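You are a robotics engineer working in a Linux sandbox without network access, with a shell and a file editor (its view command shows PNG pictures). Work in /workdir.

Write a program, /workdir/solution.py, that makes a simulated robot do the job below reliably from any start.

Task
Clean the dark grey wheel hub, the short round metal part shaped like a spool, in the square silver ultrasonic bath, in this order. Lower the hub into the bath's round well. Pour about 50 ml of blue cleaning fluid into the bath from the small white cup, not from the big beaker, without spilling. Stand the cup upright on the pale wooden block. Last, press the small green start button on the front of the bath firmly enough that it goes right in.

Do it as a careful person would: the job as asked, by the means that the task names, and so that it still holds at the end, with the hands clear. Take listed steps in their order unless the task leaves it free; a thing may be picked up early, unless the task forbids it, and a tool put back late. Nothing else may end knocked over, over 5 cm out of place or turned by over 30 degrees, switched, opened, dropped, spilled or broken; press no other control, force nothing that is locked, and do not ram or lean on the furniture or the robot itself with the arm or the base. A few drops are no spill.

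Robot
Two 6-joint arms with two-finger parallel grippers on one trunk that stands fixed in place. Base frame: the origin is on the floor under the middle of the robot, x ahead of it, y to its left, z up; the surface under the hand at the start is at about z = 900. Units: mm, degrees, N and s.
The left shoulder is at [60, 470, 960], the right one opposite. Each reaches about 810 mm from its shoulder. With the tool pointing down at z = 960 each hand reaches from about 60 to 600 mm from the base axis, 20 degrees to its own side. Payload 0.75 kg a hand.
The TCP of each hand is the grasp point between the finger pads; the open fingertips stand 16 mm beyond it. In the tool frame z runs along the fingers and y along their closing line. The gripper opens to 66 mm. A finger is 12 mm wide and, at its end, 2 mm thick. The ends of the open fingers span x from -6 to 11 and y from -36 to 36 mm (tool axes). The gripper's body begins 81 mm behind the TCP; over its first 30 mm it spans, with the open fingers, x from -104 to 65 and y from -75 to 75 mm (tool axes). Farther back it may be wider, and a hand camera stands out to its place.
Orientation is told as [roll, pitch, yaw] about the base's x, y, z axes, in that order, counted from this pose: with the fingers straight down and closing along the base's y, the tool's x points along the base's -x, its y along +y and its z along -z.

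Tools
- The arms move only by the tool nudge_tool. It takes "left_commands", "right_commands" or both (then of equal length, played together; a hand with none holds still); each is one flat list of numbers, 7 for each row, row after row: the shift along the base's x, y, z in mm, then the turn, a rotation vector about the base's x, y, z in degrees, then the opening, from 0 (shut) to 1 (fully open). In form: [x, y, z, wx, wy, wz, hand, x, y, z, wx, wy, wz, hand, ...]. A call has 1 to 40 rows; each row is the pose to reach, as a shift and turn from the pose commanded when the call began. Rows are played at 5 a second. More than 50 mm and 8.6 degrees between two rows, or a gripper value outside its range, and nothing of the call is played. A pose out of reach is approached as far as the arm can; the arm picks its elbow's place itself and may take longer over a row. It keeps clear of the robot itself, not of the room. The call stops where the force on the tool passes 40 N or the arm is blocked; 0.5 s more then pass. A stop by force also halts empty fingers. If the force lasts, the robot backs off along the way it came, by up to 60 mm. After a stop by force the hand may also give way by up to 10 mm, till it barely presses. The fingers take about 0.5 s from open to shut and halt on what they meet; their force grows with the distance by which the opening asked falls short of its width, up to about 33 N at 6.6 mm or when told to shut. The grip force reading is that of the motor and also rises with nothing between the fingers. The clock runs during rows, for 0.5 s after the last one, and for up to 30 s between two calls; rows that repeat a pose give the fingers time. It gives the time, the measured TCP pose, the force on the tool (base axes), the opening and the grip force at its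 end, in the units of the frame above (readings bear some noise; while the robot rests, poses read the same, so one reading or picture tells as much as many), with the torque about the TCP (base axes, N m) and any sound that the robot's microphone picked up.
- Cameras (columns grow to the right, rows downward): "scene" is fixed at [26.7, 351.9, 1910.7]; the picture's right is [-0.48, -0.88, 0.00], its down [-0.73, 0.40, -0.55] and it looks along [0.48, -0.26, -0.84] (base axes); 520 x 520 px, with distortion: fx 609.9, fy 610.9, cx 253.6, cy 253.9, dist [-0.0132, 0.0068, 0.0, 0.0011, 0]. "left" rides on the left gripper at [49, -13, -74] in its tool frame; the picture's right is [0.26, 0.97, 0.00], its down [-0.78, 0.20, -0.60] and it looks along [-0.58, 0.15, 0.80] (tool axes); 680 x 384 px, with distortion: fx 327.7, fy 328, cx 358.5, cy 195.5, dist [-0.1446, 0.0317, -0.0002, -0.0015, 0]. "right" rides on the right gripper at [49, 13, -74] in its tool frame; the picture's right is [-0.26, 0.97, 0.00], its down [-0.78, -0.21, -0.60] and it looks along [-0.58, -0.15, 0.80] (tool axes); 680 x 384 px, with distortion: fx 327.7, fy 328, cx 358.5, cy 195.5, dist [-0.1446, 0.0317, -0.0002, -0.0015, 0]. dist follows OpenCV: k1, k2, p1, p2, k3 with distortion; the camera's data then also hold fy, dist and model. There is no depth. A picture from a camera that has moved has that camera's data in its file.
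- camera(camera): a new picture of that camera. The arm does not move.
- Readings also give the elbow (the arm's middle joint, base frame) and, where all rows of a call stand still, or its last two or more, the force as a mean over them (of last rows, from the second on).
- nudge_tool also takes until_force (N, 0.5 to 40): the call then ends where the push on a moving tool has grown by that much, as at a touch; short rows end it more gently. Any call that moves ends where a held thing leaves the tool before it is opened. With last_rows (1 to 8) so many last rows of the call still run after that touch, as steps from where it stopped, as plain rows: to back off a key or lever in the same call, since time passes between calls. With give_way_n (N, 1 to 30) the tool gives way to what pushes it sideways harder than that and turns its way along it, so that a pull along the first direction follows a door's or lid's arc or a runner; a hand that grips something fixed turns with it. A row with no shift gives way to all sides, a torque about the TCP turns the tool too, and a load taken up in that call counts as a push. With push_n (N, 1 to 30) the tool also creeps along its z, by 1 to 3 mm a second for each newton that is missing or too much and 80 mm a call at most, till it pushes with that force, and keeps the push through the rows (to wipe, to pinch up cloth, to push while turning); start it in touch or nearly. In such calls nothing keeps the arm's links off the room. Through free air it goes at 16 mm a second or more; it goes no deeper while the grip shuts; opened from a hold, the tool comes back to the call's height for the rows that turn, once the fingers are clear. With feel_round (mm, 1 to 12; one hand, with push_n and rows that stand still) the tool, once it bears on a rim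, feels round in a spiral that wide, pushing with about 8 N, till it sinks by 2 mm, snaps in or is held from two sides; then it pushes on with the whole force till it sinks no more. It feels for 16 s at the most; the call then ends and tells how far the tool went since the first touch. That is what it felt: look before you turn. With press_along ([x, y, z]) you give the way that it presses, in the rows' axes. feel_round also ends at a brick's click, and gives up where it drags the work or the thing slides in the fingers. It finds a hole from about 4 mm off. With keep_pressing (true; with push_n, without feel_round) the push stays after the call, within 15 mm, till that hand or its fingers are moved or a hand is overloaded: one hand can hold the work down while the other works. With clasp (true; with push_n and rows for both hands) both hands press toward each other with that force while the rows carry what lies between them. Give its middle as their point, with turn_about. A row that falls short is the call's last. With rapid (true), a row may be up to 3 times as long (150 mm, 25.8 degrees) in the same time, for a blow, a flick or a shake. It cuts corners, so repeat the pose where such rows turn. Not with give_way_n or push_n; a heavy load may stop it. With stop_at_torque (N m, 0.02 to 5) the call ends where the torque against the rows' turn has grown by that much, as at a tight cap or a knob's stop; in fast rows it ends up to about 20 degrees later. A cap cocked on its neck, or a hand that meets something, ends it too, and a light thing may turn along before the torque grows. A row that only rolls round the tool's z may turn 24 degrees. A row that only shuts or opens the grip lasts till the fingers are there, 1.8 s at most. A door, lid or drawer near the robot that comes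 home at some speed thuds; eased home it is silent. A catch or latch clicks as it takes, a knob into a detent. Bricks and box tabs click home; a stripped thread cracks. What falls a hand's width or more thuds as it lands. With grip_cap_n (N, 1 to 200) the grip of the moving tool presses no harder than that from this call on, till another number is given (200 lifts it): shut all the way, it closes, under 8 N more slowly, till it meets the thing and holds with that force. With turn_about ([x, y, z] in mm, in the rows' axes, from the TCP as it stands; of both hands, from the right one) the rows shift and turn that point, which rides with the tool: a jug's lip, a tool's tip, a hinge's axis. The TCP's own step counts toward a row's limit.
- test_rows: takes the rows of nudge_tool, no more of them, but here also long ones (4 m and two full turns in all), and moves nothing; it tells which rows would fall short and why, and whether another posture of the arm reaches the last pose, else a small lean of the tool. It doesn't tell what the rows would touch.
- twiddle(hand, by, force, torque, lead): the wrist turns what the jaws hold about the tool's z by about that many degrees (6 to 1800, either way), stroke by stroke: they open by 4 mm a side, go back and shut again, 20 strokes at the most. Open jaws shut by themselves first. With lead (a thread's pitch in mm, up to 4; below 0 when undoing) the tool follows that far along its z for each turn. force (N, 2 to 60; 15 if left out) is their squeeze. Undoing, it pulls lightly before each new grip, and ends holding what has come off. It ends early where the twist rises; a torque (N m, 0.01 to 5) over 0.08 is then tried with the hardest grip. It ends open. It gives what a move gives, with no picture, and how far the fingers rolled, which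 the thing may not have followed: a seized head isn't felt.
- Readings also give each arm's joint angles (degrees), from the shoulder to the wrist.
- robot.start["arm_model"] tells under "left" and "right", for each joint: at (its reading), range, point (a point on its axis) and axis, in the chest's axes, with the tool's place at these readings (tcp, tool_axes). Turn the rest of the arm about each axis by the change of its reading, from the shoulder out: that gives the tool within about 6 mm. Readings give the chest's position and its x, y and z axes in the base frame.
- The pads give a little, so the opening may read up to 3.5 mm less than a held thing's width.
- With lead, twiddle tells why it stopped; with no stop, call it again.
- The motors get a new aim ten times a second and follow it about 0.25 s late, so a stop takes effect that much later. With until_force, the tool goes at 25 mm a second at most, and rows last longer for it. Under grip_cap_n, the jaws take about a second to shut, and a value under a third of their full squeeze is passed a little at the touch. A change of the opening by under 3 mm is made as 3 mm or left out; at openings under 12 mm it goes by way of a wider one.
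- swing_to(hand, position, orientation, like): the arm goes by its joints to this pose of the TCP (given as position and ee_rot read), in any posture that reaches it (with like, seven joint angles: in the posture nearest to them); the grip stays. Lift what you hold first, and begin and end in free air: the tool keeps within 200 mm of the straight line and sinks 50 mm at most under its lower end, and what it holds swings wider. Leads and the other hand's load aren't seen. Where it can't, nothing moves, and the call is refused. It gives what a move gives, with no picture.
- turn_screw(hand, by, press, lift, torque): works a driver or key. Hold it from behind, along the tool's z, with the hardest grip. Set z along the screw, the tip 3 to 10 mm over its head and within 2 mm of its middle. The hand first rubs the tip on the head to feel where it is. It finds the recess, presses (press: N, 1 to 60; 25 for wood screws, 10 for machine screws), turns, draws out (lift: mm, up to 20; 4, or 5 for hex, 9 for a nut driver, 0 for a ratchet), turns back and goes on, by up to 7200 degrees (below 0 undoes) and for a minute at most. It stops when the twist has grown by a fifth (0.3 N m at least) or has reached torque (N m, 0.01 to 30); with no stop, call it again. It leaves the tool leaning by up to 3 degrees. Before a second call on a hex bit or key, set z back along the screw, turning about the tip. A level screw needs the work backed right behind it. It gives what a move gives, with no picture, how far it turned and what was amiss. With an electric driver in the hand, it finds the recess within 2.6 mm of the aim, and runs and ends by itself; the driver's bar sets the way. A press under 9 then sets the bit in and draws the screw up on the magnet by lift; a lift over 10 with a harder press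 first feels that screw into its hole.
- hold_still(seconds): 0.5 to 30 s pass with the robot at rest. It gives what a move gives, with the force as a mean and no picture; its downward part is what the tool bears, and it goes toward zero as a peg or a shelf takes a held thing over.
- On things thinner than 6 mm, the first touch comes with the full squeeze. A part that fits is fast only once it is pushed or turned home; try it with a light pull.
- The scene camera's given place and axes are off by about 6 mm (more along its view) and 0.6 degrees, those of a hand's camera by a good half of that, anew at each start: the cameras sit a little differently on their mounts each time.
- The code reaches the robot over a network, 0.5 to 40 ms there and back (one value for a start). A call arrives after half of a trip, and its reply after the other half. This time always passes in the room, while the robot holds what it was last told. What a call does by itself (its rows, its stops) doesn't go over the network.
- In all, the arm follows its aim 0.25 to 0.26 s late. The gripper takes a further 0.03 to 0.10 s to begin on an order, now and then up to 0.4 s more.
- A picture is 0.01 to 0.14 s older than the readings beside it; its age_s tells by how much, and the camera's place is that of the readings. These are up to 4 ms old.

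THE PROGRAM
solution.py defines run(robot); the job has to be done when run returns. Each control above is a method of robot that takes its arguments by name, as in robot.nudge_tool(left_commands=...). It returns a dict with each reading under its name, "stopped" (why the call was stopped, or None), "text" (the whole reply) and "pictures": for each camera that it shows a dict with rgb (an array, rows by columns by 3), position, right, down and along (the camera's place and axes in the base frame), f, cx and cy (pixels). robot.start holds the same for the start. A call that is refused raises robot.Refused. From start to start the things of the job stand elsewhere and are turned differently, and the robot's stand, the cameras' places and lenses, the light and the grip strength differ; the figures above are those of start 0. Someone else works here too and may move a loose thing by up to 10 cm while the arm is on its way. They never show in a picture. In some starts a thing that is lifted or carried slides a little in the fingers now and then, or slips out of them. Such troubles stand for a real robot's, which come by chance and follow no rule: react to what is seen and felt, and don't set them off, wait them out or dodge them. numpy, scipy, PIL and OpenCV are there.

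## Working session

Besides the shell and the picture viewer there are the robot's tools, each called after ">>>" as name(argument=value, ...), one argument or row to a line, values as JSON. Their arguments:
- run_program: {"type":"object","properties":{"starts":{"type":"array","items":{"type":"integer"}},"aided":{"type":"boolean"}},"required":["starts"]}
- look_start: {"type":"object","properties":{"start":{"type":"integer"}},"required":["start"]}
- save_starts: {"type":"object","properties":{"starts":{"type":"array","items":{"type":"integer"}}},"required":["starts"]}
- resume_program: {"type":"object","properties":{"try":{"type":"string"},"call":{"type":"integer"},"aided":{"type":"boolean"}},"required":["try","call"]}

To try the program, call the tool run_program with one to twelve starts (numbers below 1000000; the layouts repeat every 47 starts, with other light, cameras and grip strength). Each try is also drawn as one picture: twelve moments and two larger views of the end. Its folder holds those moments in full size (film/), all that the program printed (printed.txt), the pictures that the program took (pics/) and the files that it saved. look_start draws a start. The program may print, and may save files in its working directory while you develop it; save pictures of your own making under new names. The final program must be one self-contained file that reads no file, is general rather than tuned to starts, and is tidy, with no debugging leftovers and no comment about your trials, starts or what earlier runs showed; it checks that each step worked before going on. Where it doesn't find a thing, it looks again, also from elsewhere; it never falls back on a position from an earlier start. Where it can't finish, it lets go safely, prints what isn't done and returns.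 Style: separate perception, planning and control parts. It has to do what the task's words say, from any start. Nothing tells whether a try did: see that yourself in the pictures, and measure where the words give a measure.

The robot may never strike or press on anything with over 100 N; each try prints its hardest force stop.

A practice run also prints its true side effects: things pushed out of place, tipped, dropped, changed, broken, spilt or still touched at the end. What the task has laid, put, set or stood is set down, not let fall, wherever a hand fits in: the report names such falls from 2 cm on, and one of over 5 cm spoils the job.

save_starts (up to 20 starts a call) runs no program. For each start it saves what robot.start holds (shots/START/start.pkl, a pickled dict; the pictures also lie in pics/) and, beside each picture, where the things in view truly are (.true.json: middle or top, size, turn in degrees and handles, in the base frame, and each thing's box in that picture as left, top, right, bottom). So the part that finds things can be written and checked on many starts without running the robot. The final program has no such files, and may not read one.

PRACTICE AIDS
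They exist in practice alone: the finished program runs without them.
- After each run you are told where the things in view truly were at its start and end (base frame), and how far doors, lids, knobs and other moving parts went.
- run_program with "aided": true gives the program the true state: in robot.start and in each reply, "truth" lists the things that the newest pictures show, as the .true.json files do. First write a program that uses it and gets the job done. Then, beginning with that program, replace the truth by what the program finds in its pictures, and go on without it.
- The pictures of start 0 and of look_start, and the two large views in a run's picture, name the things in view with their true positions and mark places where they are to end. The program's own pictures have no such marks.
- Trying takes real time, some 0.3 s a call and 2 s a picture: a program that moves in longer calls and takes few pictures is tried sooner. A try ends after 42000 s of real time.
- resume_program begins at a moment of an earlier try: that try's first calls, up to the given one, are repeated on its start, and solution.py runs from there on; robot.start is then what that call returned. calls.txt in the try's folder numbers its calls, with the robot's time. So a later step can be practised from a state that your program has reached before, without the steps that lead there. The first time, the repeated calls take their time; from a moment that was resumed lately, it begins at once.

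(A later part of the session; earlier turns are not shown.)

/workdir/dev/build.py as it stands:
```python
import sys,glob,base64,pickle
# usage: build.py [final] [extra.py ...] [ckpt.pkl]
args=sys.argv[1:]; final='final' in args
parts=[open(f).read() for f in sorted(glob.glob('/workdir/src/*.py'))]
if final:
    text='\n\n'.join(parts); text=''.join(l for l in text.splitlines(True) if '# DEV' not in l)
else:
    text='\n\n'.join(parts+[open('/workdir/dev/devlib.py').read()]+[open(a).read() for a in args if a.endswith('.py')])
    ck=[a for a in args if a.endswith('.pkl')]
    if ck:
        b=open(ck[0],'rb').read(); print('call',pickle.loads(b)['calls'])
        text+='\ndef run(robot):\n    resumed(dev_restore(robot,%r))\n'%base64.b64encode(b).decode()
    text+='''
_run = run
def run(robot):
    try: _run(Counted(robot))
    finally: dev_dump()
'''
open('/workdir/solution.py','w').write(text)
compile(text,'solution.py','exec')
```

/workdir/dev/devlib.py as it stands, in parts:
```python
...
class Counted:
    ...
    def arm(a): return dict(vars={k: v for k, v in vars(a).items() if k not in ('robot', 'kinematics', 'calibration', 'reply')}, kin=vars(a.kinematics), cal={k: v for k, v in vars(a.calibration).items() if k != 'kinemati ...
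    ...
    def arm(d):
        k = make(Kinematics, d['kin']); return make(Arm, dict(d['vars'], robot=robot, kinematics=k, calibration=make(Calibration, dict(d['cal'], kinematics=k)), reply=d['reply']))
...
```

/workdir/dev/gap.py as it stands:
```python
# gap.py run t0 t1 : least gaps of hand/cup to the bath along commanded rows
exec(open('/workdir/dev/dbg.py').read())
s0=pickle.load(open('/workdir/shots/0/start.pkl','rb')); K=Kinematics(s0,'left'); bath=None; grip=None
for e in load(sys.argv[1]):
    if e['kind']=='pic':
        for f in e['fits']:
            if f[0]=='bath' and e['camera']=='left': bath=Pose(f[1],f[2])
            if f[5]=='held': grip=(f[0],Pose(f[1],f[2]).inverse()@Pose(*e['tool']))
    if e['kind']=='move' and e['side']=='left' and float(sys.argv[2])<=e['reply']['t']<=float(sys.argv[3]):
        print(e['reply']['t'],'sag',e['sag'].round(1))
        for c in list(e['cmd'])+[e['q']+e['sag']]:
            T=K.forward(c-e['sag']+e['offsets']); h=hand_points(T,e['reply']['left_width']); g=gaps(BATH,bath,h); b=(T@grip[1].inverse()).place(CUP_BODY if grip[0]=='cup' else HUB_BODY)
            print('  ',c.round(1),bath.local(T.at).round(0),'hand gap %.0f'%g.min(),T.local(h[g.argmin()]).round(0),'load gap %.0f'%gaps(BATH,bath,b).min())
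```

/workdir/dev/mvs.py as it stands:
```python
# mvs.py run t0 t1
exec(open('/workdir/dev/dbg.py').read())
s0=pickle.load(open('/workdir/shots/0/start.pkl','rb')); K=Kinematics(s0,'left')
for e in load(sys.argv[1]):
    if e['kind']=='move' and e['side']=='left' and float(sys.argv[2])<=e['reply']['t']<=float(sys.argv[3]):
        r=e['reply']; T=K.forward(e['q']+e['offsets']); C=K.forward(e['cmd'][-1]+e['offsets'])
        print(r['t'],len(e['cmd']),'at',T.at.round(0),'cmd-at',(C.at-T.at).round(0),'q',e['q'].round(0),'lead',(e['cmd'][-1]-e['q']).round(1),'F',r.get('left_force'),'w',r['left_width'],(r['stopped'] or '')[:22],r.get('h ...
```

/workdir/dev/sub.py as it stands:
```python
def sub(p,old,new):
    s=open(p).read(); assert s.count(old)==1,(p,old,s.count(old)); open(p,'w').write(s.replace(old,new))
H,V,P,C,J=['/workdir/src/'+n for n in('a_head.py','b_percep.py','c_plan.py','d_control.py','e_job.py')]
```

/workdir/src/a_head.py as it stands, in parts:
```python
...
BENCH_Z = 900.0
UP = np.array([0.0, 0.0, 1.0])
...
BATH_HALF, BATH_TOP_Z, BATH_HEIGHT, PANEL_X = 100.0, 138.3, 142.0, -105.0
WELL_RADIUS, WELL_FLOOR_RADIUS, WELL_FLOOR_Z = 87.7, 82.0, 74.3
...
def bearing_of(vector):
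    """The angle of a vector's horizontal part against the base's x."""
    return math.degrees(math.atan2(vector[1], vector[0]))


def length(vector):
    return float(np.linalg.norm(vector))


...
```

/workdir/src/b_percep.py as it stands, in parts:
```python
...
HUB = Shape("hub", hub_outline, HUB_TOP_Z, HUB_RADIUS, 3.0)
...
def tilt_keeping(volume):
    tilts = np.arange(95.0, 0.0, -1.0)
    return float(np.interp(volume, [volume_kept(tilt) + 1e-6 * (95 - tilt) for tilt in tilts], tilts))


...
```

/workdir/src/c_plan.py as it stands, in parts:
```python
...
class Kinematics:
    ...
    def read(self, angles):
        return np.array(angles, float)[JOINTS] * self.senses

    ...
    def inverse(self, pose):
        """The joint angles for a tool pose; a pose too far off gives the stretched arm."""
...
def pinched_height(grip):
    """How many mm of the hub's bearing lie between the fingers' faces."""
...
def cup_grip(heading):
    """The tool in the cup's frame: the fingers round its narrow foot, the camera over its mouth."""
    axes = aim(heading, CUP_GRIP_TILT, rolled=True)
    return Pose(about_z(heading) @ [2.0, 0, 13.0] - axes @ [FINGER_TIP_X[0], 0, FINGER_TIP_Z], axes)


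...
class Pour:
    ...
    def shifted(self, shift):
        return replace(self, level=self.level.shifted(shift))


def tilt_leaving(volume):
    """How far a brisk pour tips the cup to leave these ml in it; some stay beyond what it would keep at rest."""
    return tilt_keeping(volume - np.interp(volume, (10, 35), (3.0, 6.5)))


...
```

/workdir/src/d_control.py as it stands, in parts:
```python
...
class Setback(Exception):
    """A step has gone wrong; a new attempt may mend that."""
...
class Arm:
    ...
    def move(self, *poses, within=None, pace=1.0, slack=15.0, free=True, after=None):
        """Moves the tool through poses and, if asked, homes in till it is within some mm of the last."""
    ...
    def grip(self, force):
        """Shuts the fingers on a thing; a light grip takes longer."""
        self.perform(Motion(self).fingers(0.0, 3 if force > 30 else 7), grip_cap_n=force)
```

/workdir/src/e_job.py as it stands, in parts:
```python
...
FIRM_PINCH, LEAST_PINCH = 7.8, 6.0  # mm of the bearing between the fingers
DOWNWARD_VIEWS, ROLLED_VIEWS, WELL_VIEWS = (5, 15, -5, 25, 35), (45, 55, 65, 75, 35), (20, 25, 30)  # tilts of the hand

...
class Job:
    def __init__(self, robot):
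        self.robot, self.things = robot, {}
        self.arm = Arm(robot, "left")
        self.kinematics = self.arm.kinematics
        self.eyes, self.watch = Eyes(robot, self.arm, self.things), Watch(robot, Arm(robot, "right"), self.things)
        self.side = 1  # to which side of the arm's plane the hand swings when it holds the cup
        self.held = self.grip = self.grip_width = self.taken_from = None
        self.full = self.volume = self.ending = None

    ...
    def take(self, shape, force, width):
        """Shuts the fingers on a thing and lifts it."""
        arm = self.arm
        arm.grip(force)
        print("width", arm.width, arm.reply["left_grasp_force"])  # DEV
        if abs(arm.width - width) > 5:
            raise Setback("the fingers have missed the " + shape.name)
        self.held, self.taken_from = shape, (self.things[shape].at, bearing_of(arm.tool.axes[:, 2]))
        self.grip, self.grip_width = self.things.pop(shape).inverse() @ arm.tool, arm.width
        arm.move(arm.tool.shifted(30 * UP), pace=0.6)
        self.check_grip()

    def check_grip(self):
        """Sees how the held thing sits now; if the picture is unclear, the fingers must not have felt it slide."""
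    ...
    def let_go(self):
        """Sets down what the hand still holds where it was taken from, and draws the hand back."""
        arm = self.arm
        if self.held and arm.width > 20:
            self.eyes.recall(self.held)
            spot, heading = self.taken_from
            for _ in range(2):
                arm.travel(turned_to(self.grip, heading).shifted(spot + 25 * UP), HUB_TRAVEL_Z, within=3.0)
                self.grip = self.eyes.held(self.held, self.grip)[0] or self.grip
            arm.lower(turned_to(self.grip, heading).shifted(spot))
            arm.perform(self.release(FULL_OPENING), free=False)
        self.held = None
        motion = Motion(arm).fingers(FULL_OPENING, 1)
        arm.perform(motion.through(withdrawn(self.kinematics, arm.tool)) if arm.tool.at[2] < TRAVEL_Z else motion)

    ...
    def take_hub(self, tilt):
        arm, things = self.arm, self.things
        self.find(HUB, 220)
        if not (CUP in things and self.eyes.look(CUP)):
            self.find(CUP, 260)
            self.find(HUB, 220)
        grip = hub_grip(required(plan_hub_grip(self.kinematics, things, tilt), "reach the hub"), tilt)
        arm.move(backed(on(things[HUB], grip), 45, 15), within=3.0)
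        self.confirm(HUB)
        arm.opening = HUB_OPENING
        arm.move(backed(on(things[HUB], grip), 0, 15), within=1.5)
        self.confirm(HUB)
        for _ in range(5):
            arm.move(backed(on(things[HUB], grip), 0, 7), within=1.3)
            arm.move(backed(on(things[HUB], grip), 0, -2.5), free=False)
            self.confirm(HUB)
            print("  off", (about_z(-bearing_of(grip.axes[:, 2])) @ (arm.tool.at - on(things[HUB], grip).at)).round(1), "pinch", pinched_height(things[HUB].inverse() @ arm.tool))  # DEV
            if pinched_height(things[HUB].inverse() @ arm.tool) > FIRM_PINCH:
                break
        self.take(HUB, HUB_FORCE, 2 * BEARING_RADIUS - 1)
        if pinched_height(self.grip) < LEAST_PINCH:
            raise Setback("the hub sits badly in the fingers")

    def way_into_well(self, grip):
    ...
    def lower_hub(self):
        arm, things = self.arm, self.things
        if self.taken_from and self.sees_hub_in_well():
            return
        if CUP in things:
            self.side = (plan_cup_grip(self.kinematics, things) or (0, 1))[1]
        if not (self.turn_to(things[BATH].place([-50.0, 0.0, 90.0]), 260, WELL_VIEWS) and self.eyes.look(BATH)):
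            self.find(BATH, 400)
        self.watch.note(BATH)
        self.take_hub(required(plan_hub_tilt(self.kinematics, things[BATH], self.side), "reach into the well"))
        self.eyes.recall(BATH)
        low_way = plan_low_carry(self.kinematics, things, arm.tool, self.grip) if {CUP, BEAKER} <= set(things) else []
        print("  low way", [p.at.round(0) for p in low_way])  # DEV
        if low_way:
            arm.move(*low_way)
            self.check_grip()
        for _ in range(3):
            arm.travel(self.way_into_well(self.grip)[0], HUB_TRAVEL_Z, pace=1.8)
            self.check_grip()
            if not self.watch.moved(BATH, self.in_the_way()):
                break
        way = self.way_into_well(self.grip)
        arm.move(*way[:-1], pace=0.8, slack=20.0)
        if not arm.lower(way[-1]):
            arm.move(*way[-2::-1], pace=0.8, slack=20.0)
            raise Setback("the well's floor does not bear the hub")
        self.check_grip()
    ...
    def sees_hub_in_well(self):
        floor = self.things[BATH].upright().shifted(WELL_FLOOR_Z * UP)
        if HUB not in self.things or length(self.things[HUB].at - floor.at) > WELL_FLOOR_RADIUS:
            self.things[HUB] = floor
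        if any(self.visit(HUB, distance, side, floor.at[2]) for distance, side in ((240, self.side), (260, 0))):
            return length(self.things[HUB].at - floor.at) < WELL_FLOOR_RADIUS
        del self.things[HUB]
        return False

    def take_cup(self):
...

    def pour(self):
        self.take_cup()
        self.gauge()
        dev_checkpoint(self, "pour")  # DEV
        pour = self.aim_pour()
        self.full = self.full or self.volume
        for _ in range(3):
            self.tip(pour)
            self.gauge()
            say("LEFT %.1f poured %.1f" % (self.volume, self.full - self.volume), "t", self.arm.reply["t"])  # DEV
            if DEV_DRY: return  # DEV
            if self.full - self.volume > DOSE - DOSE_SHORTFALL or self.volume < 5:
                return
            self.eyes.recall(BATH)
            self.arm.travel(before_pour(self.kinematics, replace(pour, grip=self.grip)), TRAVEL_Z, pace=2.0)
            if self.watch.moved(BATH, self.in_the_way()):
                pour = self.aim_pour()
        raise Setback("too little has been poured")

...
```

View /workdir/viz/a.png

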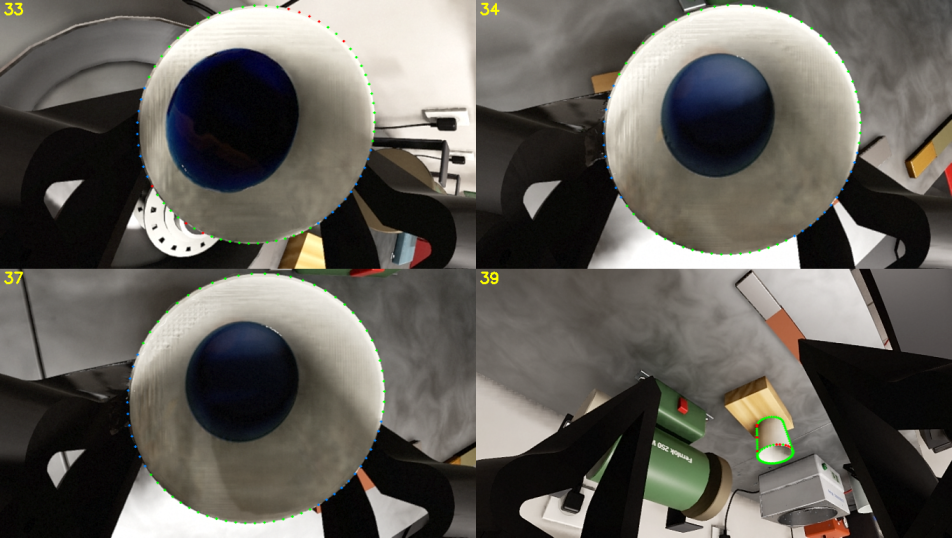

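```bash
cd /workdir && python3 dev/mvs.py 25.9 40 62; python3 dev/gap.py 25.9 48 51.5 | cut -c1-140
```

```text
40.7 18 at [ 637.  183. 1135.] cmd-at [-1.  0. 10.] q [-27.  36.  32.   6.  68.  -4.] lead [-0.  -0.7 -0.2  0.2 -0.5 -0.4] F [4.9, -3.7, 7.2] w 31.0  
43.1 8 at [ 662.  208. 1058.] cmd-at [ 0. -0. 10.] q [-23.  42.  33.   3.  69.   0.] lead [-0.1 -0.3 -0.9  0.2  0.2 -0.2] F [0.6, -0.8, 2.9] w 29.1  
44.4 4 at [ 665.  207. 1039.] cmd-at [-1. -1. -3.] q [-24.  43.  36.   3.  67.  -0.] lead [-0.2 -0.1  0.5  0.3 -0.1 -0.3] F [20.1, -7.8, 18.6] w 29.1  
46.2 3 at [ 666.  207. 1039.] cmd-at [-1. -1. 19.] q [-24.  43.  36.   3.  66.  -0.] lead [-0.2 -1.3 -0.4  0.4 -0.1 -0.4] F [15.7, -6.4, 7.3] w 44.2  
48.4 11 at [ 646.  180. 1109.] cmd-at [-16.   2.  59.] q [-27.  39.  32.   6.  68.  -4.] lead [-0.6 -4.9 -0.6  0.5  0.2 -0.8] F [-12.0, 5.8, -7.7] w 44.2 stopped in row 9 (left 
49.1 1 at [ 646.  180. 1109.] cmd-at [-3.  0. 19.] q [-27.  39.  32.   6.  68.  -4.] lead [-0.2 -1.3 -0.4  0.3 -0.3 -0.4] F [-14.4, 8.3, -7.4] w 44.2  
51.0 7 at [ 639.  178. 1124.] cmd-at [-9.  4. 43.] q [-28.  37.  33.   6.  68.  -5.] lead [-0.1 -3.3 -0.9  0.2 -0.1 -0.1] F [0.4, -1.0, 3.1] w 44.2 stopped in row 7 (left 
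51.7 1 at [ 639.  178. 1125.] cmd-at [-3.  1. 18.] q [-28.  37.  32.   6.  68.  -5.] lead [-0.2 -1.3 -0.3  0.4 -0.3 -0.4] F [-7.4, 3.3, -3.9] w 44.2  
53.2 5 at [ 639.  178. 1128.] cmd-at [-5.  4. 23.] q [-28.  37.  32.   6.  68.  -4.] lead [ 0.1 -2.3  0.7 -0.  -0.7  0.1] F [23.1, -12.9, 12.8] w 44.2  
58.6 24 at [ 626.  272. 1135.] cmd-at [-7.  2. 27.] q [ -11.   20.   65.  -31.   53. -136.] lead [ 0.  -2.7  0.2 -0.  -0.6 -0.6] F [23.8, -5.0, 6.5] w 65.9  
48.4 sag [-0.2 -1.3 -0.4  0.4 -0.3 -0.4]
   [-23.5  40.6  33.6   3.3  67.8  -0.2] [ 11.  36. 159.] hand gap 19 [ 15.  32. -10.] load gap 13
   [-23.5  40.   32.    3.2  69.7   0. ] [  7.  38. 172.] hand gap 25 [ 8. 25. 16.] load gap 13
   [-24.7  38.9  31.7   4.1  69.2  -1.4] [  2.  28. 189.] hand gap 44 [ 8. 25. 16.] load gap 24
   [-26.   37.7  32.1   4.9  68.4  -2.7] [ -4.  18. 201.] hand gap 60 [ 8. 25. 16.] load gap 36
   [-26.9  36.8  32.1   5.5  67.9  -3.7] [ -9.  11. 213.] hand gap 74 [ 8. 25. 16.] load gap 44
   [-27.2  36.   32.1   5.7  67.6  -4.1] [-11.  10. 222.] hand gap 82 [ 8. 25. 16.] load gap 48
   [-27.2  36.   32.1   5.7  67.6  -4.1] [-11.  10. 222.] hand gap 82 [ 8. 25. 16.] load gap 48
   [-27.2  36.   32.1   5.7  67.6  -4.1] [-11.  10. 222.] hand gap 82 [ 8. 25. 16.] load gap 48
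   [-27.4  35.   33.    5.9  67.4  -4.4] [-15.   9. 228.] hand gap 87 [ 8. 25. 16.] load gap 48
   [-27.7  33.9  31.7   6.1  68.   -4.7] [-20.   9. 247.] hand gap 103 [ 8. 25. 16.] load gap 56
   [-27.7  33.9  31.7   6.1  68.   -4.7] [-20.   9. 247.] hand gap 103 [ 8. 25. 16.] load gap 56
   [-27.3  37.5  31.9   6.   67.5  -4.3] [ -7.   7. 207.] hand gap 72 [ 66.  22. -71.] load gap 48
49.1 sag [-0.2 -1.3 -0.4  0.4 -0.3 -0.4]
   [-27.3  37.5  31.9   6.   67.5  -4.3] [ -7.   7. 207.] hand gap 72 [ 66.  22. -71.] load gap 48
   [-27.3  37.5  31.9   6.1  67.5  -4.3] [ -7.   7. 207.] hand gap 72 [ 66.  22. -71.] load gap 48
51.0 sag [-0.2 -1.3 -0.4  0.4 -0.3 -0.4]
   [-27.3  35.9  31.7   5.9  68.6  -4. ] [-14.  10. 224.] hand gap 84 [ 9. 25. 16.] load gap 46
   [-27.3  34.9  31.7   5.8  69.5  -3.9] [-18.  13. 232.] hand gap 89 [ 8. 25. 16.] load gap 45
   [-27.3  34.9  31.7   5.8  69.5  -3.9] [-18.  13. 232.] hand gap 89 [ 8. 25. 16.] load gap 45
   [-27.3  34.9  31.7   5.8  69.5  -3.9] [-18.  13. 232.] hand gap 89 [ 8. 25. 16.] load gap 45
   [-27.5  34.7  32.9   5.6  67.4  -4.4] [-16.   8. 231.] hand gap 91 [ 9. 25. 16.] load gap 49
   [-27.7  33.9  31.7   6.1  68.   -4.7] [-20.   9. 247.] hand gap 103 [ 8. 25. 16.] load gap 56
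   [-27.7  33.9  31.7   6.1  68.   -4.7] [-20.   9. 247.] hand gap 103 [ 8. 25. 16.] load gap 56
   [-27.8  35.9  32.2   6.3  67.8  -5. ] [-14.   5. 223.] hand gap 85 [  8. -25.  16.] load gap 48
```

```bash
cd /workdir && cat > /tmp/e.py <<'EOF'
exec(open('/workdir/dev/sub.py').read())
sub(P,"    return tilt_keeping(volume - np.interp(volume, (10, 35), (3.0, 6.5)))","    return tilt_keeping(0.83 * volume)")
sub(J,"self.held = self.grip = self.grip_width = self.taken_from = None","self.held = self.grip = self.grip_width = self.clear_spot = None")
sub(J,'''        self.held, self.taken_from = shape, (self.things[shape].at, bearing_of(arm.tool.axes[:, 2]))
        self.grip, self.grip_width = self.things.pop(shape).inverse() @ arm.tool, arm.width
        arm.move(arm.tool.shifted(30 * UP), pace=0.6)
        self.check_grip()
''','''        self.held, self.grip, self.grip_width = shape, self.things.pop(shape).inverse() @ arm.tool, arm.width
        self.note_clear_spot()
        arm.move(arm.tool.shifted(30 * UP), pace=0.6)
        self.check_grip()

    def note_clear_spot(self):
        """Keeps the place under the held thing, and the hand's heading, in case it has to be set down."""
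        tool = self.arm.tool
        self.clear_spot = np.r_[(tool @ self.grip.inverse()).at[:2], BENCH_Z], bearing_of(tool.axes[:, 2])
''')
sub(J,'''"""Sets down what the hand still holds where it was taken from, and draws the hand back."""''','''"""Sets down what the hand still holds on the last clear spot, and draws the hand back."""''')
sub(J,"spot, heading = self.taken_from","spot, heading = self.clear_spot")
sub(J,'''        if pinched_height(self.grip) < LEAST_PINCH:
            raise Setback("the hub sits badly in the fingers")
''','''        self.check_pinch()

    def check_pinch(self):
        if pinched_height(self.grip) < LEAST_PINCH:
            raise Setback("the hub sits badly in the fingers")
''')
sub(J,"if self.taken_from and self.sees_hub_in_well():","if self.sees_hub_in_well():")
sub(J,'''            arm.move(*low_way)
            self.check_grip()
''','''            arm.move(*low_way)
            self.note_clear_spot()
            self.check_grip()
            self.check_pinch()
''')
sub(J,'''        if HUB not in self.things or length(self.things[HUB].at - floor.at) > WELL_FLOOR_RADIUS:
            self.things[HUB] = floor
''','''        if length(self.things.setdefault(HUB, floor).at - floor.at) > BATH_HALF:
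            return False
''')
sub(J,'''    def pour(self):
        self.take_cup()
''','''    def pour(self):
        self.take_cup()
        if abs(self.grip.lean - cup_grip(0.0).lean) > MOST_CUP_TURN:
            self.let_go()
            self.take_cup()
''')
sub(J,"DOWNWARD_VIEWS, ROLLED_VIEWS, WELL_VIEWS =","MOST_CUP_TURN = 10.0  # a cup that turns farther in the fingers as it is lifted is taken anew\nDOWNWARD_VIEWS, ROLLED_VIEWS, WELL_VIEWS =")
EOF
python3 /tmp/e.py && python3 dev/build.py && cat src/b_percep.py | sed -n 1,300p
```

```text
# ----------------------------------------------------------------------------
# Perception: pictures
# ----------------------------------------------------------------------------

# Colour mixes in which the inner side of an edge is the higher one.
BRIGHT, DARK, WOOD, GREEN, EITHER = range(5)
MIXES = np.array([[0.33, 0.34, 0.33], [-0.33, -0.34, -0.33], [1.2, 0.0, -0.9],
                  [-1.0, 2.0, -1.0], [0.33, 0.34, 0.33]], np.float32)
FAINT_EDGE = 0.02
NOISE_FLOOR = 25.0


class View:
    """A picture with its camera's model and a mask of what the fingers hide."""

    def __init__(self, picture):
        self.rgb = np.asarray(picture["rgb"], np.float32)
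        self.smooth = cv2.GaussianBlur(self.rgb, (0, 0), 0.7)
        u, _, v = np.linalg.svd(np.array([picture[k] for k in ("right", "down", "along")], float).T)
        self.pose = Pose(np.array(picture["position"], float), u @ v)
        self.focal = np.array([picture["f"], picture.get("fy", picture["f"])], float)
        self.centre = np.array([picture["cx"], picture["cy"]], float)
        self.dist = [float(k) for k in picture.get("dist", [0.0] * 5)]
        self.free = np.zeros(self.rgb.shape[:2], np.uint8)
        self.free[3:-3, 3:-3] = 1
        self.gradients = {}

    def project(self, points):
        seen = self.pose.local(points)
        depth = np.maximum(seen[..., 2], 1.0)
        x, y = np.clip(seen[..., 0] / depth, -3, 3), np.clip(seen[..., 1] / depth, -3, 3)
        k1, k2, p1, p2, k3 = self.dist
        r = x * x + y * y
        gain = 1 + r * (k1 + r * (k2 + r * k3))
        return np.stack([x * gain + 2 * p1 * x * y + p2 * (r + 2 * x * x),
                         y * gain + p1 * (r + 2 * y * y) + 2 * p2 * x * y], -1) * self.focal + self.centre

    def index(self, pixels):
        """Rows and columns; pixels off the picture go to its masked border."""
        rows, columns = self.free.shape
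        return (np.clip(pixels[..., 1] + 0.5, 0, rows - 1).astype(int),
                np.clip(pixels[..., 0] + 0.5, 0, columns - 1).astype(int))

    def shows(self, pixels):
        return self.free[self.index(pixels)] > 0

    def hide(self, points):
        """Masks the convex hull of these points."""
        hull = cv2.convexHull(np.clip(self.project(points), -5000, 5000).astype(np.int32))
        cv2.fillConvexPoly(self.free, hull, 0)

    def scale(self, point):
        """Pixels per mm at this point."""
        return self.focal[0] / max(length(point - self.pose.at), 40.0)

    def sample(self, pixels):
        """RGB at fractional pixels."""
        where = [pixels[..., 1], pixels[..., 0]]
        return np.stack([map_coordinates(self.smooth[..., k], where, order=1, mode="nearest")
                         for k in range(3)], -1)

    def edge_directions(self, mix, blur):
        """The gradient of a colour mix as complex numbers, of size 1 at clear edges."""
        if (mix, blur) not in self.gradients:
            rows, columns = np.gradient(cv2.GaussianBlur(np.log(self.smooth + NOISE_FLOOR) @ MIXES[mix], (0, 0), blur))
            gradient = (columns + 1j * rows) * math.hypot(blur, 1.0)
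            self.gradients[mix, blur] = (gradient / np.hypot(np.abs(gradient), 2 * FAINT_EDGE) * self.free).astype(np.complex64)
        return self.gradients[mix, blur]


# ----------------------------------------------------------------------------
# Perception: outlines
#
# An outline is an array with a row for each sample of a visible edge: the
# point, the edge's direction (inner side to the left, as seen) and the colour
# mix.  The functions take the camera's place in the thing's own frame, whose
# origin is the middle of its foot.
# ----------------------------------------------------------------------------

HAND_SHADE = 155.0  # a thing nearer than this to the hand's camera may lie in the hand's shade


def ring(radius, z, mix, count=36):
    angles = (np.arange(count) + 0.5) * 2 * np.pi / count
    c, s, one = np.cos(angles), np.sin(angles), np.ones(count)
    return np.c_[radius * c, radius * s, z * one, -s, c, 0 * one, mix * one]


def line(start, end, mix, count):
    start, end = np.array(start, float), np.array(end, float)
    shares = (np.arange(count)[:, None] + 1.0) / (count + 1)
    return np.c_[start + shares * (end - start), np.tile(unit(end - start), (count, 1)), np.full(count, mix)]


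def reversed_edge(edge):
    return edge * [1, 1, 1, -1, -1, -1, 1]


def facing(edge, eye, taper=0.0):
    """Which samples of a ring lie on the side of a cone that faces the eye."""
    normals = np.c_[unit(edge[:, :2]), np.full(len(edge), -taper)]
    return ((eye - edge[:, :3]) * normals).sum(1) > 0


def cone_sides(foot_radius, foot_z, top_radius, top_z, eye, mix, count):
    """The two straight edges that a cone shows, unless they are seen nearly end on."""
    radius_at_eye = foot_radius + (top_radius - foot_radius) * (eye[2] - foot_z) / (top_z - foot_z)
    if radius_at_eye >= 0.85 * length(eye[:2]):
        return np.zeros((0, 7))
    half = math.degrees(math.acos(max(radius_at_eye / length(eye[:2]), -1.0)))
    right, left = (about_z(bearing_of(eye) + a)[:, 0] for a in (half, -half))
    return np.vstack([line(right * foot_radius + UP * foot_z, right * top_radius + UP * top_z, mix, count),
                      line(left * top_radius + UP * top_z, left * foot_radius + UP * foot_z, mix, count)])


def passes_at(points, eye, z):
    """How far from the axis the sight lines of points cross a height; inf if they do not."""
    share = (z - points[:, 2]) / np.maximum(eye[2] - points[:, 2], 1e-6)
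    radius = np.linalg.norm(points[:, :2] + share[:, None] * (eye[:2] - points[:, :2]), axis=1)
    return np.where((share > 1e-6) & (share < 1), radius, np.inf)


def hub_outline(eye):
    flange, under = ring(HUB_RADIUS, 42.0, EITHER, 48), ring(HUB_RADIUS, 38.0, EITHER)
    foot = ring(HUB_RADIUS, 4.0, EITHER)
    shoulder, seat = ring(22.0, HUB_SHOULDER_Z, EITHER, 24), ring(BEARING_RADIUS, HUB_SHOULDER_Z, EITHER, 20)
    outline = np.vstack([
        flange, under[facing(under, eye)], foot, shoulder[facing(shoulder, eye)], seat[facing(seat, eye)],
        cone_sides(21.0, 6.0, 21.0, 36.0, eye, EITHER, 5),
        ring(BEARING_RADIUS, HUB_TOP_Z, EITHER, 20), ring(13.3, HUB_TOP_Z, DARK, 24),
        ring(9.2, HUB_TOP_Z, BRIGHT, 14), ring(6.5, HUB_TOP_Z, DARK, 16)])
    for radius, z in ((21.0, 14), (21.0, 26), (HUB_RADIUS, 38), (HUB_RADIUS, 42), (22.0, HUB_SHOULDER_Z),
                      (BEARING_RADIUS, 50), (BEARING_RADIUS, HUB_TOP_Z)):
        outline = outline[passes_at(outline, eye, z) > radius - 0.3]
    return outline


def vessel_outline(eye, foot_radius, rim_radius, height):
    taper = (rim_radius - foot_radius) / height
    rim, foot = ring(rim_radius, height, BRIGHT, 72), ring(foot_radius, 0.0, EITHER)
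    near = facing(rim, eye, taper)
    before_wall = (length(eye[:2]) > rim_radius) & (rim[:, :2] @ unit(eye[:2]) > rim_radius / 2)
    rim[near if length(eye) > HAND_SHADE else ~before_wall, 6] = EITHER
    return np.vstack([rim[~near], rim[near][::2], foot[facing(foot, eye, taper)],
                      cone_sides(foot_radius, 0.0, rim_radius, height, eye, EITHER, 12)])


def cup_outline(eye):
    return vessel_outline(eye, CUP_FOOT_RADIUS, CUP_RIM_RADIUS, CUP_HEIGHT)


def beaker_outline(eye):
    return vessel_outline(eye, BEAKER_FOOT_RADIUS, BEAKER_RIM_RADIUS, BEAKER_HEIGHT)


def box_sides(half, eye):
    """For each side of a box, counter-clockwise from the -x side: its two foot corners and if it shows."""
    corners = np.array([[-1, 1, 0], [-1, -1, 0], [1, -1, 0], [1, 1, 0]]) * [half[0], half[1], 0.0]
    pairs = zip(corners, np.roll(corners, -1, 0))
    return [(a, b, np.dot(eye - a, np.cross(b - a, UP)) > 0) for a, b in pairs]


def block_outline(eye):
    sides, top, edges = box_sides(BLOCK_HALF, eye), UP * BLOCK_HEIGHT, []
    for k, (a, b, shows) in enumerate(sides):
        count = int(length(b - a) / 7)
        edges.append(line(a + top, b + top, BRIGHT if shows else WOOD, count))
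        if shows:
            edges.append(line(a, b, WOOD, count // 2))
        if shows != sides[k - 1][2]:
            edges.append(line(a + top, a, WOOD, 3) if shows else line(a, a + top, WOOD, 3))
    return np.vstack(edges)


def button_outline(eye):
    """In the bath's frame."""
    seat = Pose(np.r_[PANEL_X, BUTTON[1:]], about_y(-90))
    eye, proud = seat.local(eye), PANEL_X - BUTTON[0] - 1
    face, foot = ring(BUTTON_RADIUS - 0.3, proud, GREEN, 24), ring(BUTTON_RADIUS, 0.0, GREEN, 24)
    outline = np.vstack([face[~facing(face, eye)], foot[facing(foot, eye)]])
    return np.c_[seat.place(outline[:, :3]), outline[:, 3:6] @ seat.axes.T, outline[:, 6]]


def bath_outline(eye):
    """The bath's front faces its own -x."""
    sides, top, edges = box_sides((BATH_HALF, BATH_HALF), eye), UP * BATH_TOP_Z, []
    above = eye[2] > BATH_HEIGHT + 10
    if above:
        floor = ring(WELL_FLOOR_RADIUS, WELL_FLOOR_Z, EITHER, 30)
        edges += [ring(WELL_RADIUS, BATH_HEIGHT, EITHER, 48), floor[passes_at(floor, eye, BATH_HEIGHT) < WELL_RADIUS - 3]]
    for k, (a, b, shows) in enumerate(sides):
        if shows or above:
            edges.append(line(a + top, b + top, DARK if k == 0 and shows and above else EITHER, 20 if k == 0 else 12))
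        if (shows or sides[k - 1][2]) and unit(eye - a - top)[2] < 0.93:
            edges.append(line(a + top / 2, a + top, EITHER, 6))
    if unit(eye - [PANEL_X, 0, BUTTON[2]])[0] < -0.2:
        (right, left), (low, high) = DISPLAY_Y, DISPLAY_Z
        corners = [(PANEL_X, y, z) for y, z in ((left, low), (right, low), (right, high), (left, high))]
        edges += [line(corners[k - 1], corners[k], GREEN, 8 if k % 2 else 4) for k in range(4)]
        edges += [line((PANEL_X + 1.5, BATH_HALF, 5.5), (PANEL_X + 1.5, -BATH_HALF, 5.5), BRIGHT, 14), button_outline(eye)]
    return np.vstack(edges)


def colours_at(view, pose, points):
    pixels = view.project(pose.place(points))
    return view.sample(pixels[view.shows(pixels)])


def any_looks(view, pose):
    return 1.0


def front_first(view, pose):
    """The bath's square top fits four ways round; its front is the side toward the robot."""
    return float(-52 < bearing_of(pose.axes[:, 0]) < 36)


def wood_colour(view, pose):
    """How much of the block's top is pale yellow."""
    shares = np.linspace(-0.85, 0.85, 7)
    points = [(x * BLOCK_HALF[0], y * BLOCK_HALF[1], BLOCK_HEIGHT) for x in shares for y in shares]
    red, green, blue = colours_at(view, pose, points).T
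    return float(np.mean((blue < 0.85 * red) & (green > 0.66 * red) & (red > 110))) if len(red) else 0.0


def white_rim(radius, height):
    def share(view, pose):
        colours = colours_at(view, pose, ring(radius - 1.5, height - 0.5, BRIGHT)[:, :3])
        least = 35 if length(view.pose.at - pose.at) < HAND_SHADE else 80
        white = (colours.min(1) > 0.7 * colours.max(1)) & (colours.max(1) > least)
        return float(white.mean()) if len(white) else 0.0
    return share


@dataclass(frozen=True)
class Shape:
    name: str
    outline: object
    height: float
    radius: float  # of a circle within its foot
    grain: float  # step of the search for it
    likeness: object = any_looks  # from 0 to 1, by what the outline does not tell
    yaws: tuple = (0.0,)

    @property
    def pivot(self):
        return UP * self.height


HUB = Shape("hub", hub_outline, HUB_TOP_Z, HUB_RADIUS, 3.0)
CUP = Shape("cup", cup_outline, CUP_HEIGHT, CUP_FOOT_RADIUS, 5.0, white_rim(CUP_RIM_RADIUS, CUP_HEIGHT))
BEAKER = Shape("beaker", beaker_outline, BEAKER_HEIGHT, BEAKER_FOOT_RADIUS, 7.0, white_rim(BEAKER_RIM_RADIUS, BEAKER_HEIGHT))
BLOCK = Shape("block", block_outline, BLOCK_HEIGHT, BLOCK_HALF[1], 9.0, wood_colour, tuple(range(0, 180, 10)))
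BATH = Shape("bath", bath_outline, BATH_HEIGHT, BATH_HALF, 9.0, front_first, tuple(range(-48, 31, 6)))


# ----------------------------------------------------------------------------
# Perception: finding and fitting
# ----------------------------------------------------------------------------

@dataclass(frozen=True)
class Sighting:
    pose: Pose
    support: float = 0.0  # share of the outline in view that has an edge under it
    in_view: float = 0.0  # share of the outline that the picture can show
    doubt: np.ndarray = None  # how far the pose may be off in each of its six freedoms

    @property
    def evidence(self):
        return self.support * math.sqrt(self.in_view)


def trace(view, pose, outline):
    """The outline's pixels and its inward normals there."""
    pixels = view.project(pose.place(outline[:, :3]))
    along = unit(view.project(pose.place(outline[:, :3] + 0.1 * outline[:, 3:6])) - pixels)
    return pixels, np.c_[along[:, 1], -along[:, 0]]


def nearest_edges(view, pixels, normals, mixes, reach):
    """Along each normal, the offset in pixels and the strength of the likeliest edge."""
    steps = np.arange(-math.ceil(reach) - 1, math.ceil(reach) + 1.1, 0.5)
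    places = pixels[:, None] + steps[None, :, None] * normals[:, None]
    colours = view.sample(places)
    tones = (colours * MIXES[mixes][:, None]).sum(2) / (colours.mean((1, 2))[:, None] + NOISE_FLOOR)
    slopes = (tones[:, 4:] - tones[:, :-4]) / 2
    slopes[mixes == EITHER] = np.abs(slopes[mixes == EITHER])
    steps = steps[2:-2]
    peaks = np.zeros_like(slopes, bool)
    peaks[:, 1:-1] = (slopes[:, 1:-1] >= slopes[:, :-2]) & (slopes[:, 1:-1] > slopes[:, 2:])
    peaks &= view.shows(places[:, 2:-2])
    merit = np.sqrt(np.maximum(slopes, 0)) * peaks * np.exp(-(steps / reach) ** 2)
    best, rows = np.clip(merit.argmax(1), 1, len(steps) - 2), np.arange(len(pixels))
    before, at, after = (slopes[rows, best + k] for k in (-1, 0, 1))
    fraction = np.clip(0.5 * (after - before) / np.maximum(2 * at - before - after, 1e-6), -0.5, 0.5)
    return steps[best] + 0.5 * fraction, np.where(merit.max(1) > 0, at, 0.0)


def fit(view, outline_of, pivot, guess, spread, reach):
    """Moves a pose till its outline lies on the picture's edges.
```

>>> run_program(
  starts=[12,1,10,14,16,17,18,25,29,31,32,33],
  aided=true,
)

```text
start 12: the program ran to its end; ended at 144 s after 93 calls; force stops 0; side effects: none; picture: runs/027_start12/film.png
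truly, at the start (base frame, mm): wheel hub with a proud bearing middle [322.0, 116.0, 922.0], turned 141.0 degrees; ultrasonic bath middle [692.0, 261.0, 970.0], turned -104.0 degrees; degreaser cup middle [514.0, 61.0, 935.0], turned 87.0 degrees; pine offcut middle [293.0, -73.0, 917.0], turned -26.0 degrees; ultrasonic bath start button middle [573.0, 222.0, 935.0], slid to -0.0 (shut 0.0, open 4.0); beaker of cleaning fluid middle [418.0, 380.0, 965.0], turned 90.0 degrees; tarnished brass strip middle [279.0, -465.0, 906.0], turned 90.0 degrees; red charger lead middle [401.0, 565.0, 908.0]; red charger clip middle [438.0, 610.0, 946.0], turned 90.0 degrees; oily rag middle [320.0, 294.0, 902.0], its own corners [[375.0, 267.0, 901.0], [373.0, 267.0, 903.0], [265.0, 269.0, 903.0], [266.0, 269.0, 901.0]], 72% lying open; rusty steel bar middle [338.0, -250.0, 906.0], turned -90.0 degrees; greasy sprocket middle [310.0, -700.0, 901.0], turned 90.0 degrees; car charger dial middle [597.0, 608.0, 975.0], turned to 0.0 degrees (shut 0.0, open 140.0); black charger lead middle [401.0, 735.0, 908.0]; bench polisher switch middle [565.0, -250.0, 934.0], turned to -14.0 degrees (shut -14.0, open 14.0); hub bearing middle [322.0, 116.0, 950.0], slid to 0.0 (shut 0.0, open 9.0)
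truly, at the end (base frame, mm): wheel hub with a proud bearing middle [695.0, 297.0, 996.0], turned -160.0 degrees; ultrasonic bath middle [693.0, 260.0, 970.0], turned -103.0 degrees; degreaser cup middle [292.0, -75.0, 969.0], turned 60.0 degrees; pine offcut middle [293.0, -73.0, 917.0], turned -26.0 degrees; ultrasonic bath start button middle [575.0, 221.0, 935.0], slid to -0.0 (shut 0.0, open 4.0); beaker of cleaning fluid middle [418.0, 380.0, 965.0], turned 90.0 degrees; hub bearing middle [695.0, 297.0, 1024.0], slid to 0.0 (shut 0.0, open 9.0); oily rag middle [320.0, 294.0, 902.0], its own corners [[375.0, 267.0, 901.0], [373.0, 267.0, 903.0], [265.0, 269.0, 903.0], [266.0, 269.0, 901.0]], 72% lying open; tarnished brass strip middle [279.0, -465.0, 906.0], turned 90.0 degrees; rusty steel bar middle [338.0, -250.0, 906.0], turned -90.0 degrees; ultrasonic bath cord middle [828.0, 181.0, 949.0]; ultrasonic bath plug middle [837.0, 150.0, 1080.0], turned -90.0 degrees; red charger lead middle [401.0, 565.0, 908.0]; bench polisher switch middle [565.0, -250.0, 934.0], turned to -14.0 degrees (shut -14.0, open 14.0); wire wheel and mop middle [638.0, -250.0, 1030.0], turned to 0.0 degrees (shut 0.0, open 360.0); car charger dial middle [597.0, 608.0, 975.0], turned to 0.0 degrees (shut 0.0, open 140.0)
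truly, parts that move: ultrasonic bath start button slides from 0 (shut) to 4 (open) mm: -0 at the start, -0 to 4 on the way, -0 at the end; car charger dial turns from 0 (shut) to 140 (open) degrees: 0 at the start, 0 to 0 on the way, 0 at the end; bench polisher switch turns from -14 (shut) to 14 (open) degrees: -14 at the start, -14 to -14 on the way, -14 at the end; hub bearing slides from 0 (shut) to 9 (open) mm: 0 at the start, 0 to 0 on the way, 0 at the end; wire wheel and mop turns from 0 (shut) to 360 (open) degrees: 0 at the start, 0 to 0 on the way, 0 at the end; bell strips drawer slides from 0 (shut) to 115 (open) mm: 0 at the start, 0 to 0 on the way, 0 at the end; earth strips drawer slides from 0 (shut) to 115 (open) mm: 0 at the start, 0 to 0 on the way, 0 at the end; trailer strips drawer slides from 0 (shut) to 115 (open) mm: 0 at the start, 0 to 0 on the way, 0 at the end
SETBACK 26.2 the hub is no longer where it was
POUR t 123.9 V 71.0 last 71.8
LEFT 21.5 poured 49.4 t 131.3
PRESS 7.0 [ 3.8 -2.6 -6.2] ['click'] [-21.8, 11.7, 2.2] t 142.4
DONE t 143.9

start 1: the program ran to its end; ended at 110 s after 81 calls; force stops 0; side effects: none; picture: runs/027_start1/film.png
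truly, at the start (base frame, mm): wheel hub with a proud bearing middle [276.0, 215.0, 922.0], turned 82.0 degrees; ultrasonic bath middle [581.0, 247.0, 970.0], turned -91.0 degrees; degreaser cup middle [373.0, 142.0, 935.0], turned -171.0 degrees; pine offcut middle [477.0, -117.0, 917.0], turned 79.0 degrees; ultrasonic bath start button middle [474.0, 183.0, 935.0], slid to -0.0 (shut 0.0, open 4.0); beaker of cleaning fluid middle [418.0, 380.0, 965.0], turned 90.0 degrees; tarnished brass strip middle [279.0, -465.0, 906.0], turned 90.0 degrees; red charger lead middle [401.0, 565.0, 908.0]; red charger clip middle [438.0, 610.0, 946.0], turned 90.0 degrees; oily rag middle [320.0, 294.0, 902.0], its own corners [[375.0, 267.0, 901.0], [373.0, 267.0, 903.0], [265.0, 269.0, 903.0], [266.0, 269.0, 901.0]], 72% lying open; hub bearing middle [276.0, 215.0, 950.0], slid to 0.0 (shut 0.0, open 9.0); rusty steel bar middle [338.0, -250.0, 906.0], turned -90.0 degrees; greasy sprocket middle [310.0, -700.0, 901.0], turned 90.0 degrees; car charger dial middle [597.0, 608.0, 975.0], turned to 0.0 degrees (shut 0.0, open 140.0); black charger lead middle [401.0, 735.0, 908.0]; bench polisher switch middle [565.0, -250.0, 934.0], turned to -14.0 degrees (shut -14.0, open 14.0)
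truly, at the end (base frame, mm): wheel hub with a proud bearing middle [569.0, 213.0, 996.0], turned 89.0 degrees; ultrasonic bath middle [582.0, 247.0, 970.0], turned -90.0 degrees; degreaser cup middle [481.0, -100.0, 969.0], turned 173.0 degrees; pine offcut middle [477.0, -117.0, 917.0], turned 79.0 degrees; ultrasonic bath start button middle [476.0, 182.0, 935.0], slid to -0.0 (shut 0.0, open 4.0); hub bearing middle [569.0, 213.0, 1024.0], slid to 0.0 (shut 0.0, open 9.0); oily rag middle [320.0, 294.0, 902.0], its own corners [[375.0, 267.0, 901.0], [373.0, 267.0, 903.0], [265.0, 269.0, 903.0], [266.0, 269.0, 901.0]], 72% lying open; beaker of cleaning fluid middle [418.0, 380.0, 965.0], turned 90.0 degrees; tarnished brass strip middle [279.0, -465.0, 906.0], turned 90.0 degrees; rusty steel bar middle [338.0, -250.0, 906.0], turned -90.0 degrees; bench polisher switch middle [565.0, -250.0, 934.0], turned to -14.0 degrees (shut -14.0, open 14.0); wire wheel and mop middle [638.0, -250.0, 1030.0], turned to 0.0 degrees (shut 0.0, open 360.0); ultrasonic bath cord middle [777.0, 199.0, 940.0]; red charger lead middle [401.0, 565.0, 908.0]; greasy sprocket middle [310.0, -700.0, 901.0], turned 90.0 degrees; ultrasonic bath plug middle [837.0, 150.0, 1080.0], turned -90.0 degrees
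truly, parts that move: ultrasonic bath start button slides from 0 (shut) to 4 (open) mm: -0 at the start, -0 to 4 on the way, -0 at the end; hub bearing slides from 0 (shut) to 9 (open) mm: 0 at the start, 0 to 0 on the way, 0 at the end; car charger dial turns from 0 (shut) to 140 (open) degrees: 0 at the start, 0 to 0 on the way, 0 at the end; bench polisher switch turns from -14 (shut) to 14 (open) degrees: -14 at the start, -14 to -14 on the way, -14 at the end; wire wheel and mop turns from 0 (shut) to 360 (open) degrees: 0 at the start, 0 to 0 on the way, 0 at the end; bell strips drawer slides from 0 (shut) to 115 (open) mm: 0 at the start, 0 to 0 on the way, 0 at the end; earth strips drawer slides from 0 (shut) to 115 (open) mm: 0 at the start, 0 to 0 on the way, 0 at the end; earth relays drawer slides from 0 (shut) to 115 (open) mm: 0 at the start, 0 to 0 on the way, 0 at the end
POUR t 85.5 V 82.7 last 67.3
LEFT 30.0 poured 52.7 t 94.1
PRESS 7.0 [ 3.1 -4.2 -4.6] ['click'] [-19.7, 11.5, 0.8] t 109.0
DONE t 110.5

start 10: the program ran to its end; ended at 113 s after 85 calls; force stops 0; side effects: none; picture: runs/027_start10/film.png
truly, at the start (base frame, mm): wheel hub with a proud bearing middle [310.0, 259.0, 922.0], turned -48.0 degrees; ultrasonic bath middle [616.0, 250.0, 970.0], turned -90.0 degrees; degreaser cup middle [425.0, 111.0, 935.0], turned 88.0 degrees; pine offcut middle [449.0, -82.0, 917.0], turned -92.0 degrees; ultrasonic bath start button middle [510.0, 185.0, 935.0], slid to -0.0 (shut 0.0, open 4.0); beaker of cleaning fluid middle [418.0, 430.0, 965.0], turned 90.0 degrees; tarnished brass strip middle [279.0, -415.0, 906.0], turned 90.0 degrees; oily rag middle [320.0, 344.0, 902.0], its own corners [[375.0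, 317.0, 901.0], [373.0, 317.0, 903.0], [265.0, 319.0, 903.0], [266.0, 319.0, 901.0]], 72% lying open; hub bearing middle [310.0, 259.0, 950.0], slid to 0.0 (shut 0.0, open 9.0); red charger lead middle [401.0, 615.0, 908.0]; greasy sprocket middle [310.0, -650.0, 901.0], turned 90.0 degrees; rusty steel bar middle [338.0, -200.0, 906.0], turned -90.0 degrees; car charger dial middle [597.0, 658.0, 975.0], turned to 0.0 degrees (shut 0.0, open 140.0); drill chuck middle [518.0, -800.0, 1243.0], turned to 0.0 degrees (shut 0.0, open 360.0); black charger lead middle [401.0, 785.0, 908.0]; drill quill middle [518.0, -800.0, 1319.0], slid to -0.0 (shut 0.0, open 60.0)
truly, at the end (base frame, mm): wheel hub with a proud bearing middle [603.0, 215.0, 996.0], turned -45.0 degrees; ultrasonic bath middle [616.0, 250.0, 970.0], turned -90.0 degrees; degreaser cup middle [449.0, -84.0, 969.0], turned 68.0 degrees; pine offcut middle [449.0, -82.0, 917.0], turned -92.0 degrees; ultrasonic bath start button middle [510.0, 185.0, 935.0], slid to -0.0 (shut 0.0, open 4.0); hub bearing middle [603.0, 215.0, 1024.0], slid to 0.0 (shut 0.0, open 9.0); beaker of cleaning fluid middle [418.0, 430.0, 965.0], turned 90.0 degrees; tarnished brass strip middle [279.0, -415.0, 906.0], turned 90.0 degrees; rusty steel bar middle [338.0, -200.0, 906.0], turned -90.0 degrees; ultrasonic bath cord middle [798.0, 224.0, 938.0]; bench polisher switch middle [565.0, -200.0, 934.0], turned to -14.0 degrees (shut -14.0, open 14.0); wire wheel and mop middle [638.0, -200.0, 1030.0], turned to 0.0 degrees (shut 0.0, open 360.0); greasy sprocket middle [310.0, -650.0, 901.0], turned 90.0 degrees; ultrasonic bath plug middle [837.0, 200.0, 1080.0], turned -90.0 degrees; red charger lead middle [401.0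, 615.0, 908.0]
truly, parts that move: ultrasonic bath start button slides from 0 (shut) to 4 (open) mm: -0 at the start, -0 to 4 on the way, -0 at the end; hub bearing slides from 0 (shut) to 9 (open) mm: 0 at the start, 0 to 0 on the way, 0 at the end; car charger dial turns from 0 (shut) to 140 (open) degrees: 0 at the start, 0 to 0 on the way, 0 at the end; drill chuck turns from 0 (shut) to 360 (open) degrees: 0 at the start, 0 to 0 on the way, 0 at the end; drill quill slides from 0 (shut) to 60 (open) mm: -0 at the start, -0 to -0 on the way, -0 at the end; bench polisher switch turns from -14 (shut) to 14 (open) degrees: -14 at the start, -14 to -14 on the way, -14 at the end; earth strips drawer slides from 0 (shut) to 115 (open) mm: 0 at the start, 0 to 0 on the way, 0 at the end; bell strips drawer slides from 0 (shut) to 115 (open) mm: 0 at the start, 0 to 0 on the way, 0 at the end
POUR t 93.4 V 71.0 last 71.8
LEFT 23.8 poured 47.2 t 101.0
PRESS 7.0 [ 1.  -2.6 -4.3] ['click'] [-19.5, 11.2, 1.2] t 111.6
DONE t 113.2

start 14: the program ran to its end; ended at 125 s after 89 calls; force stops 0; side effects: none; picture: runs/027_start14/film.png
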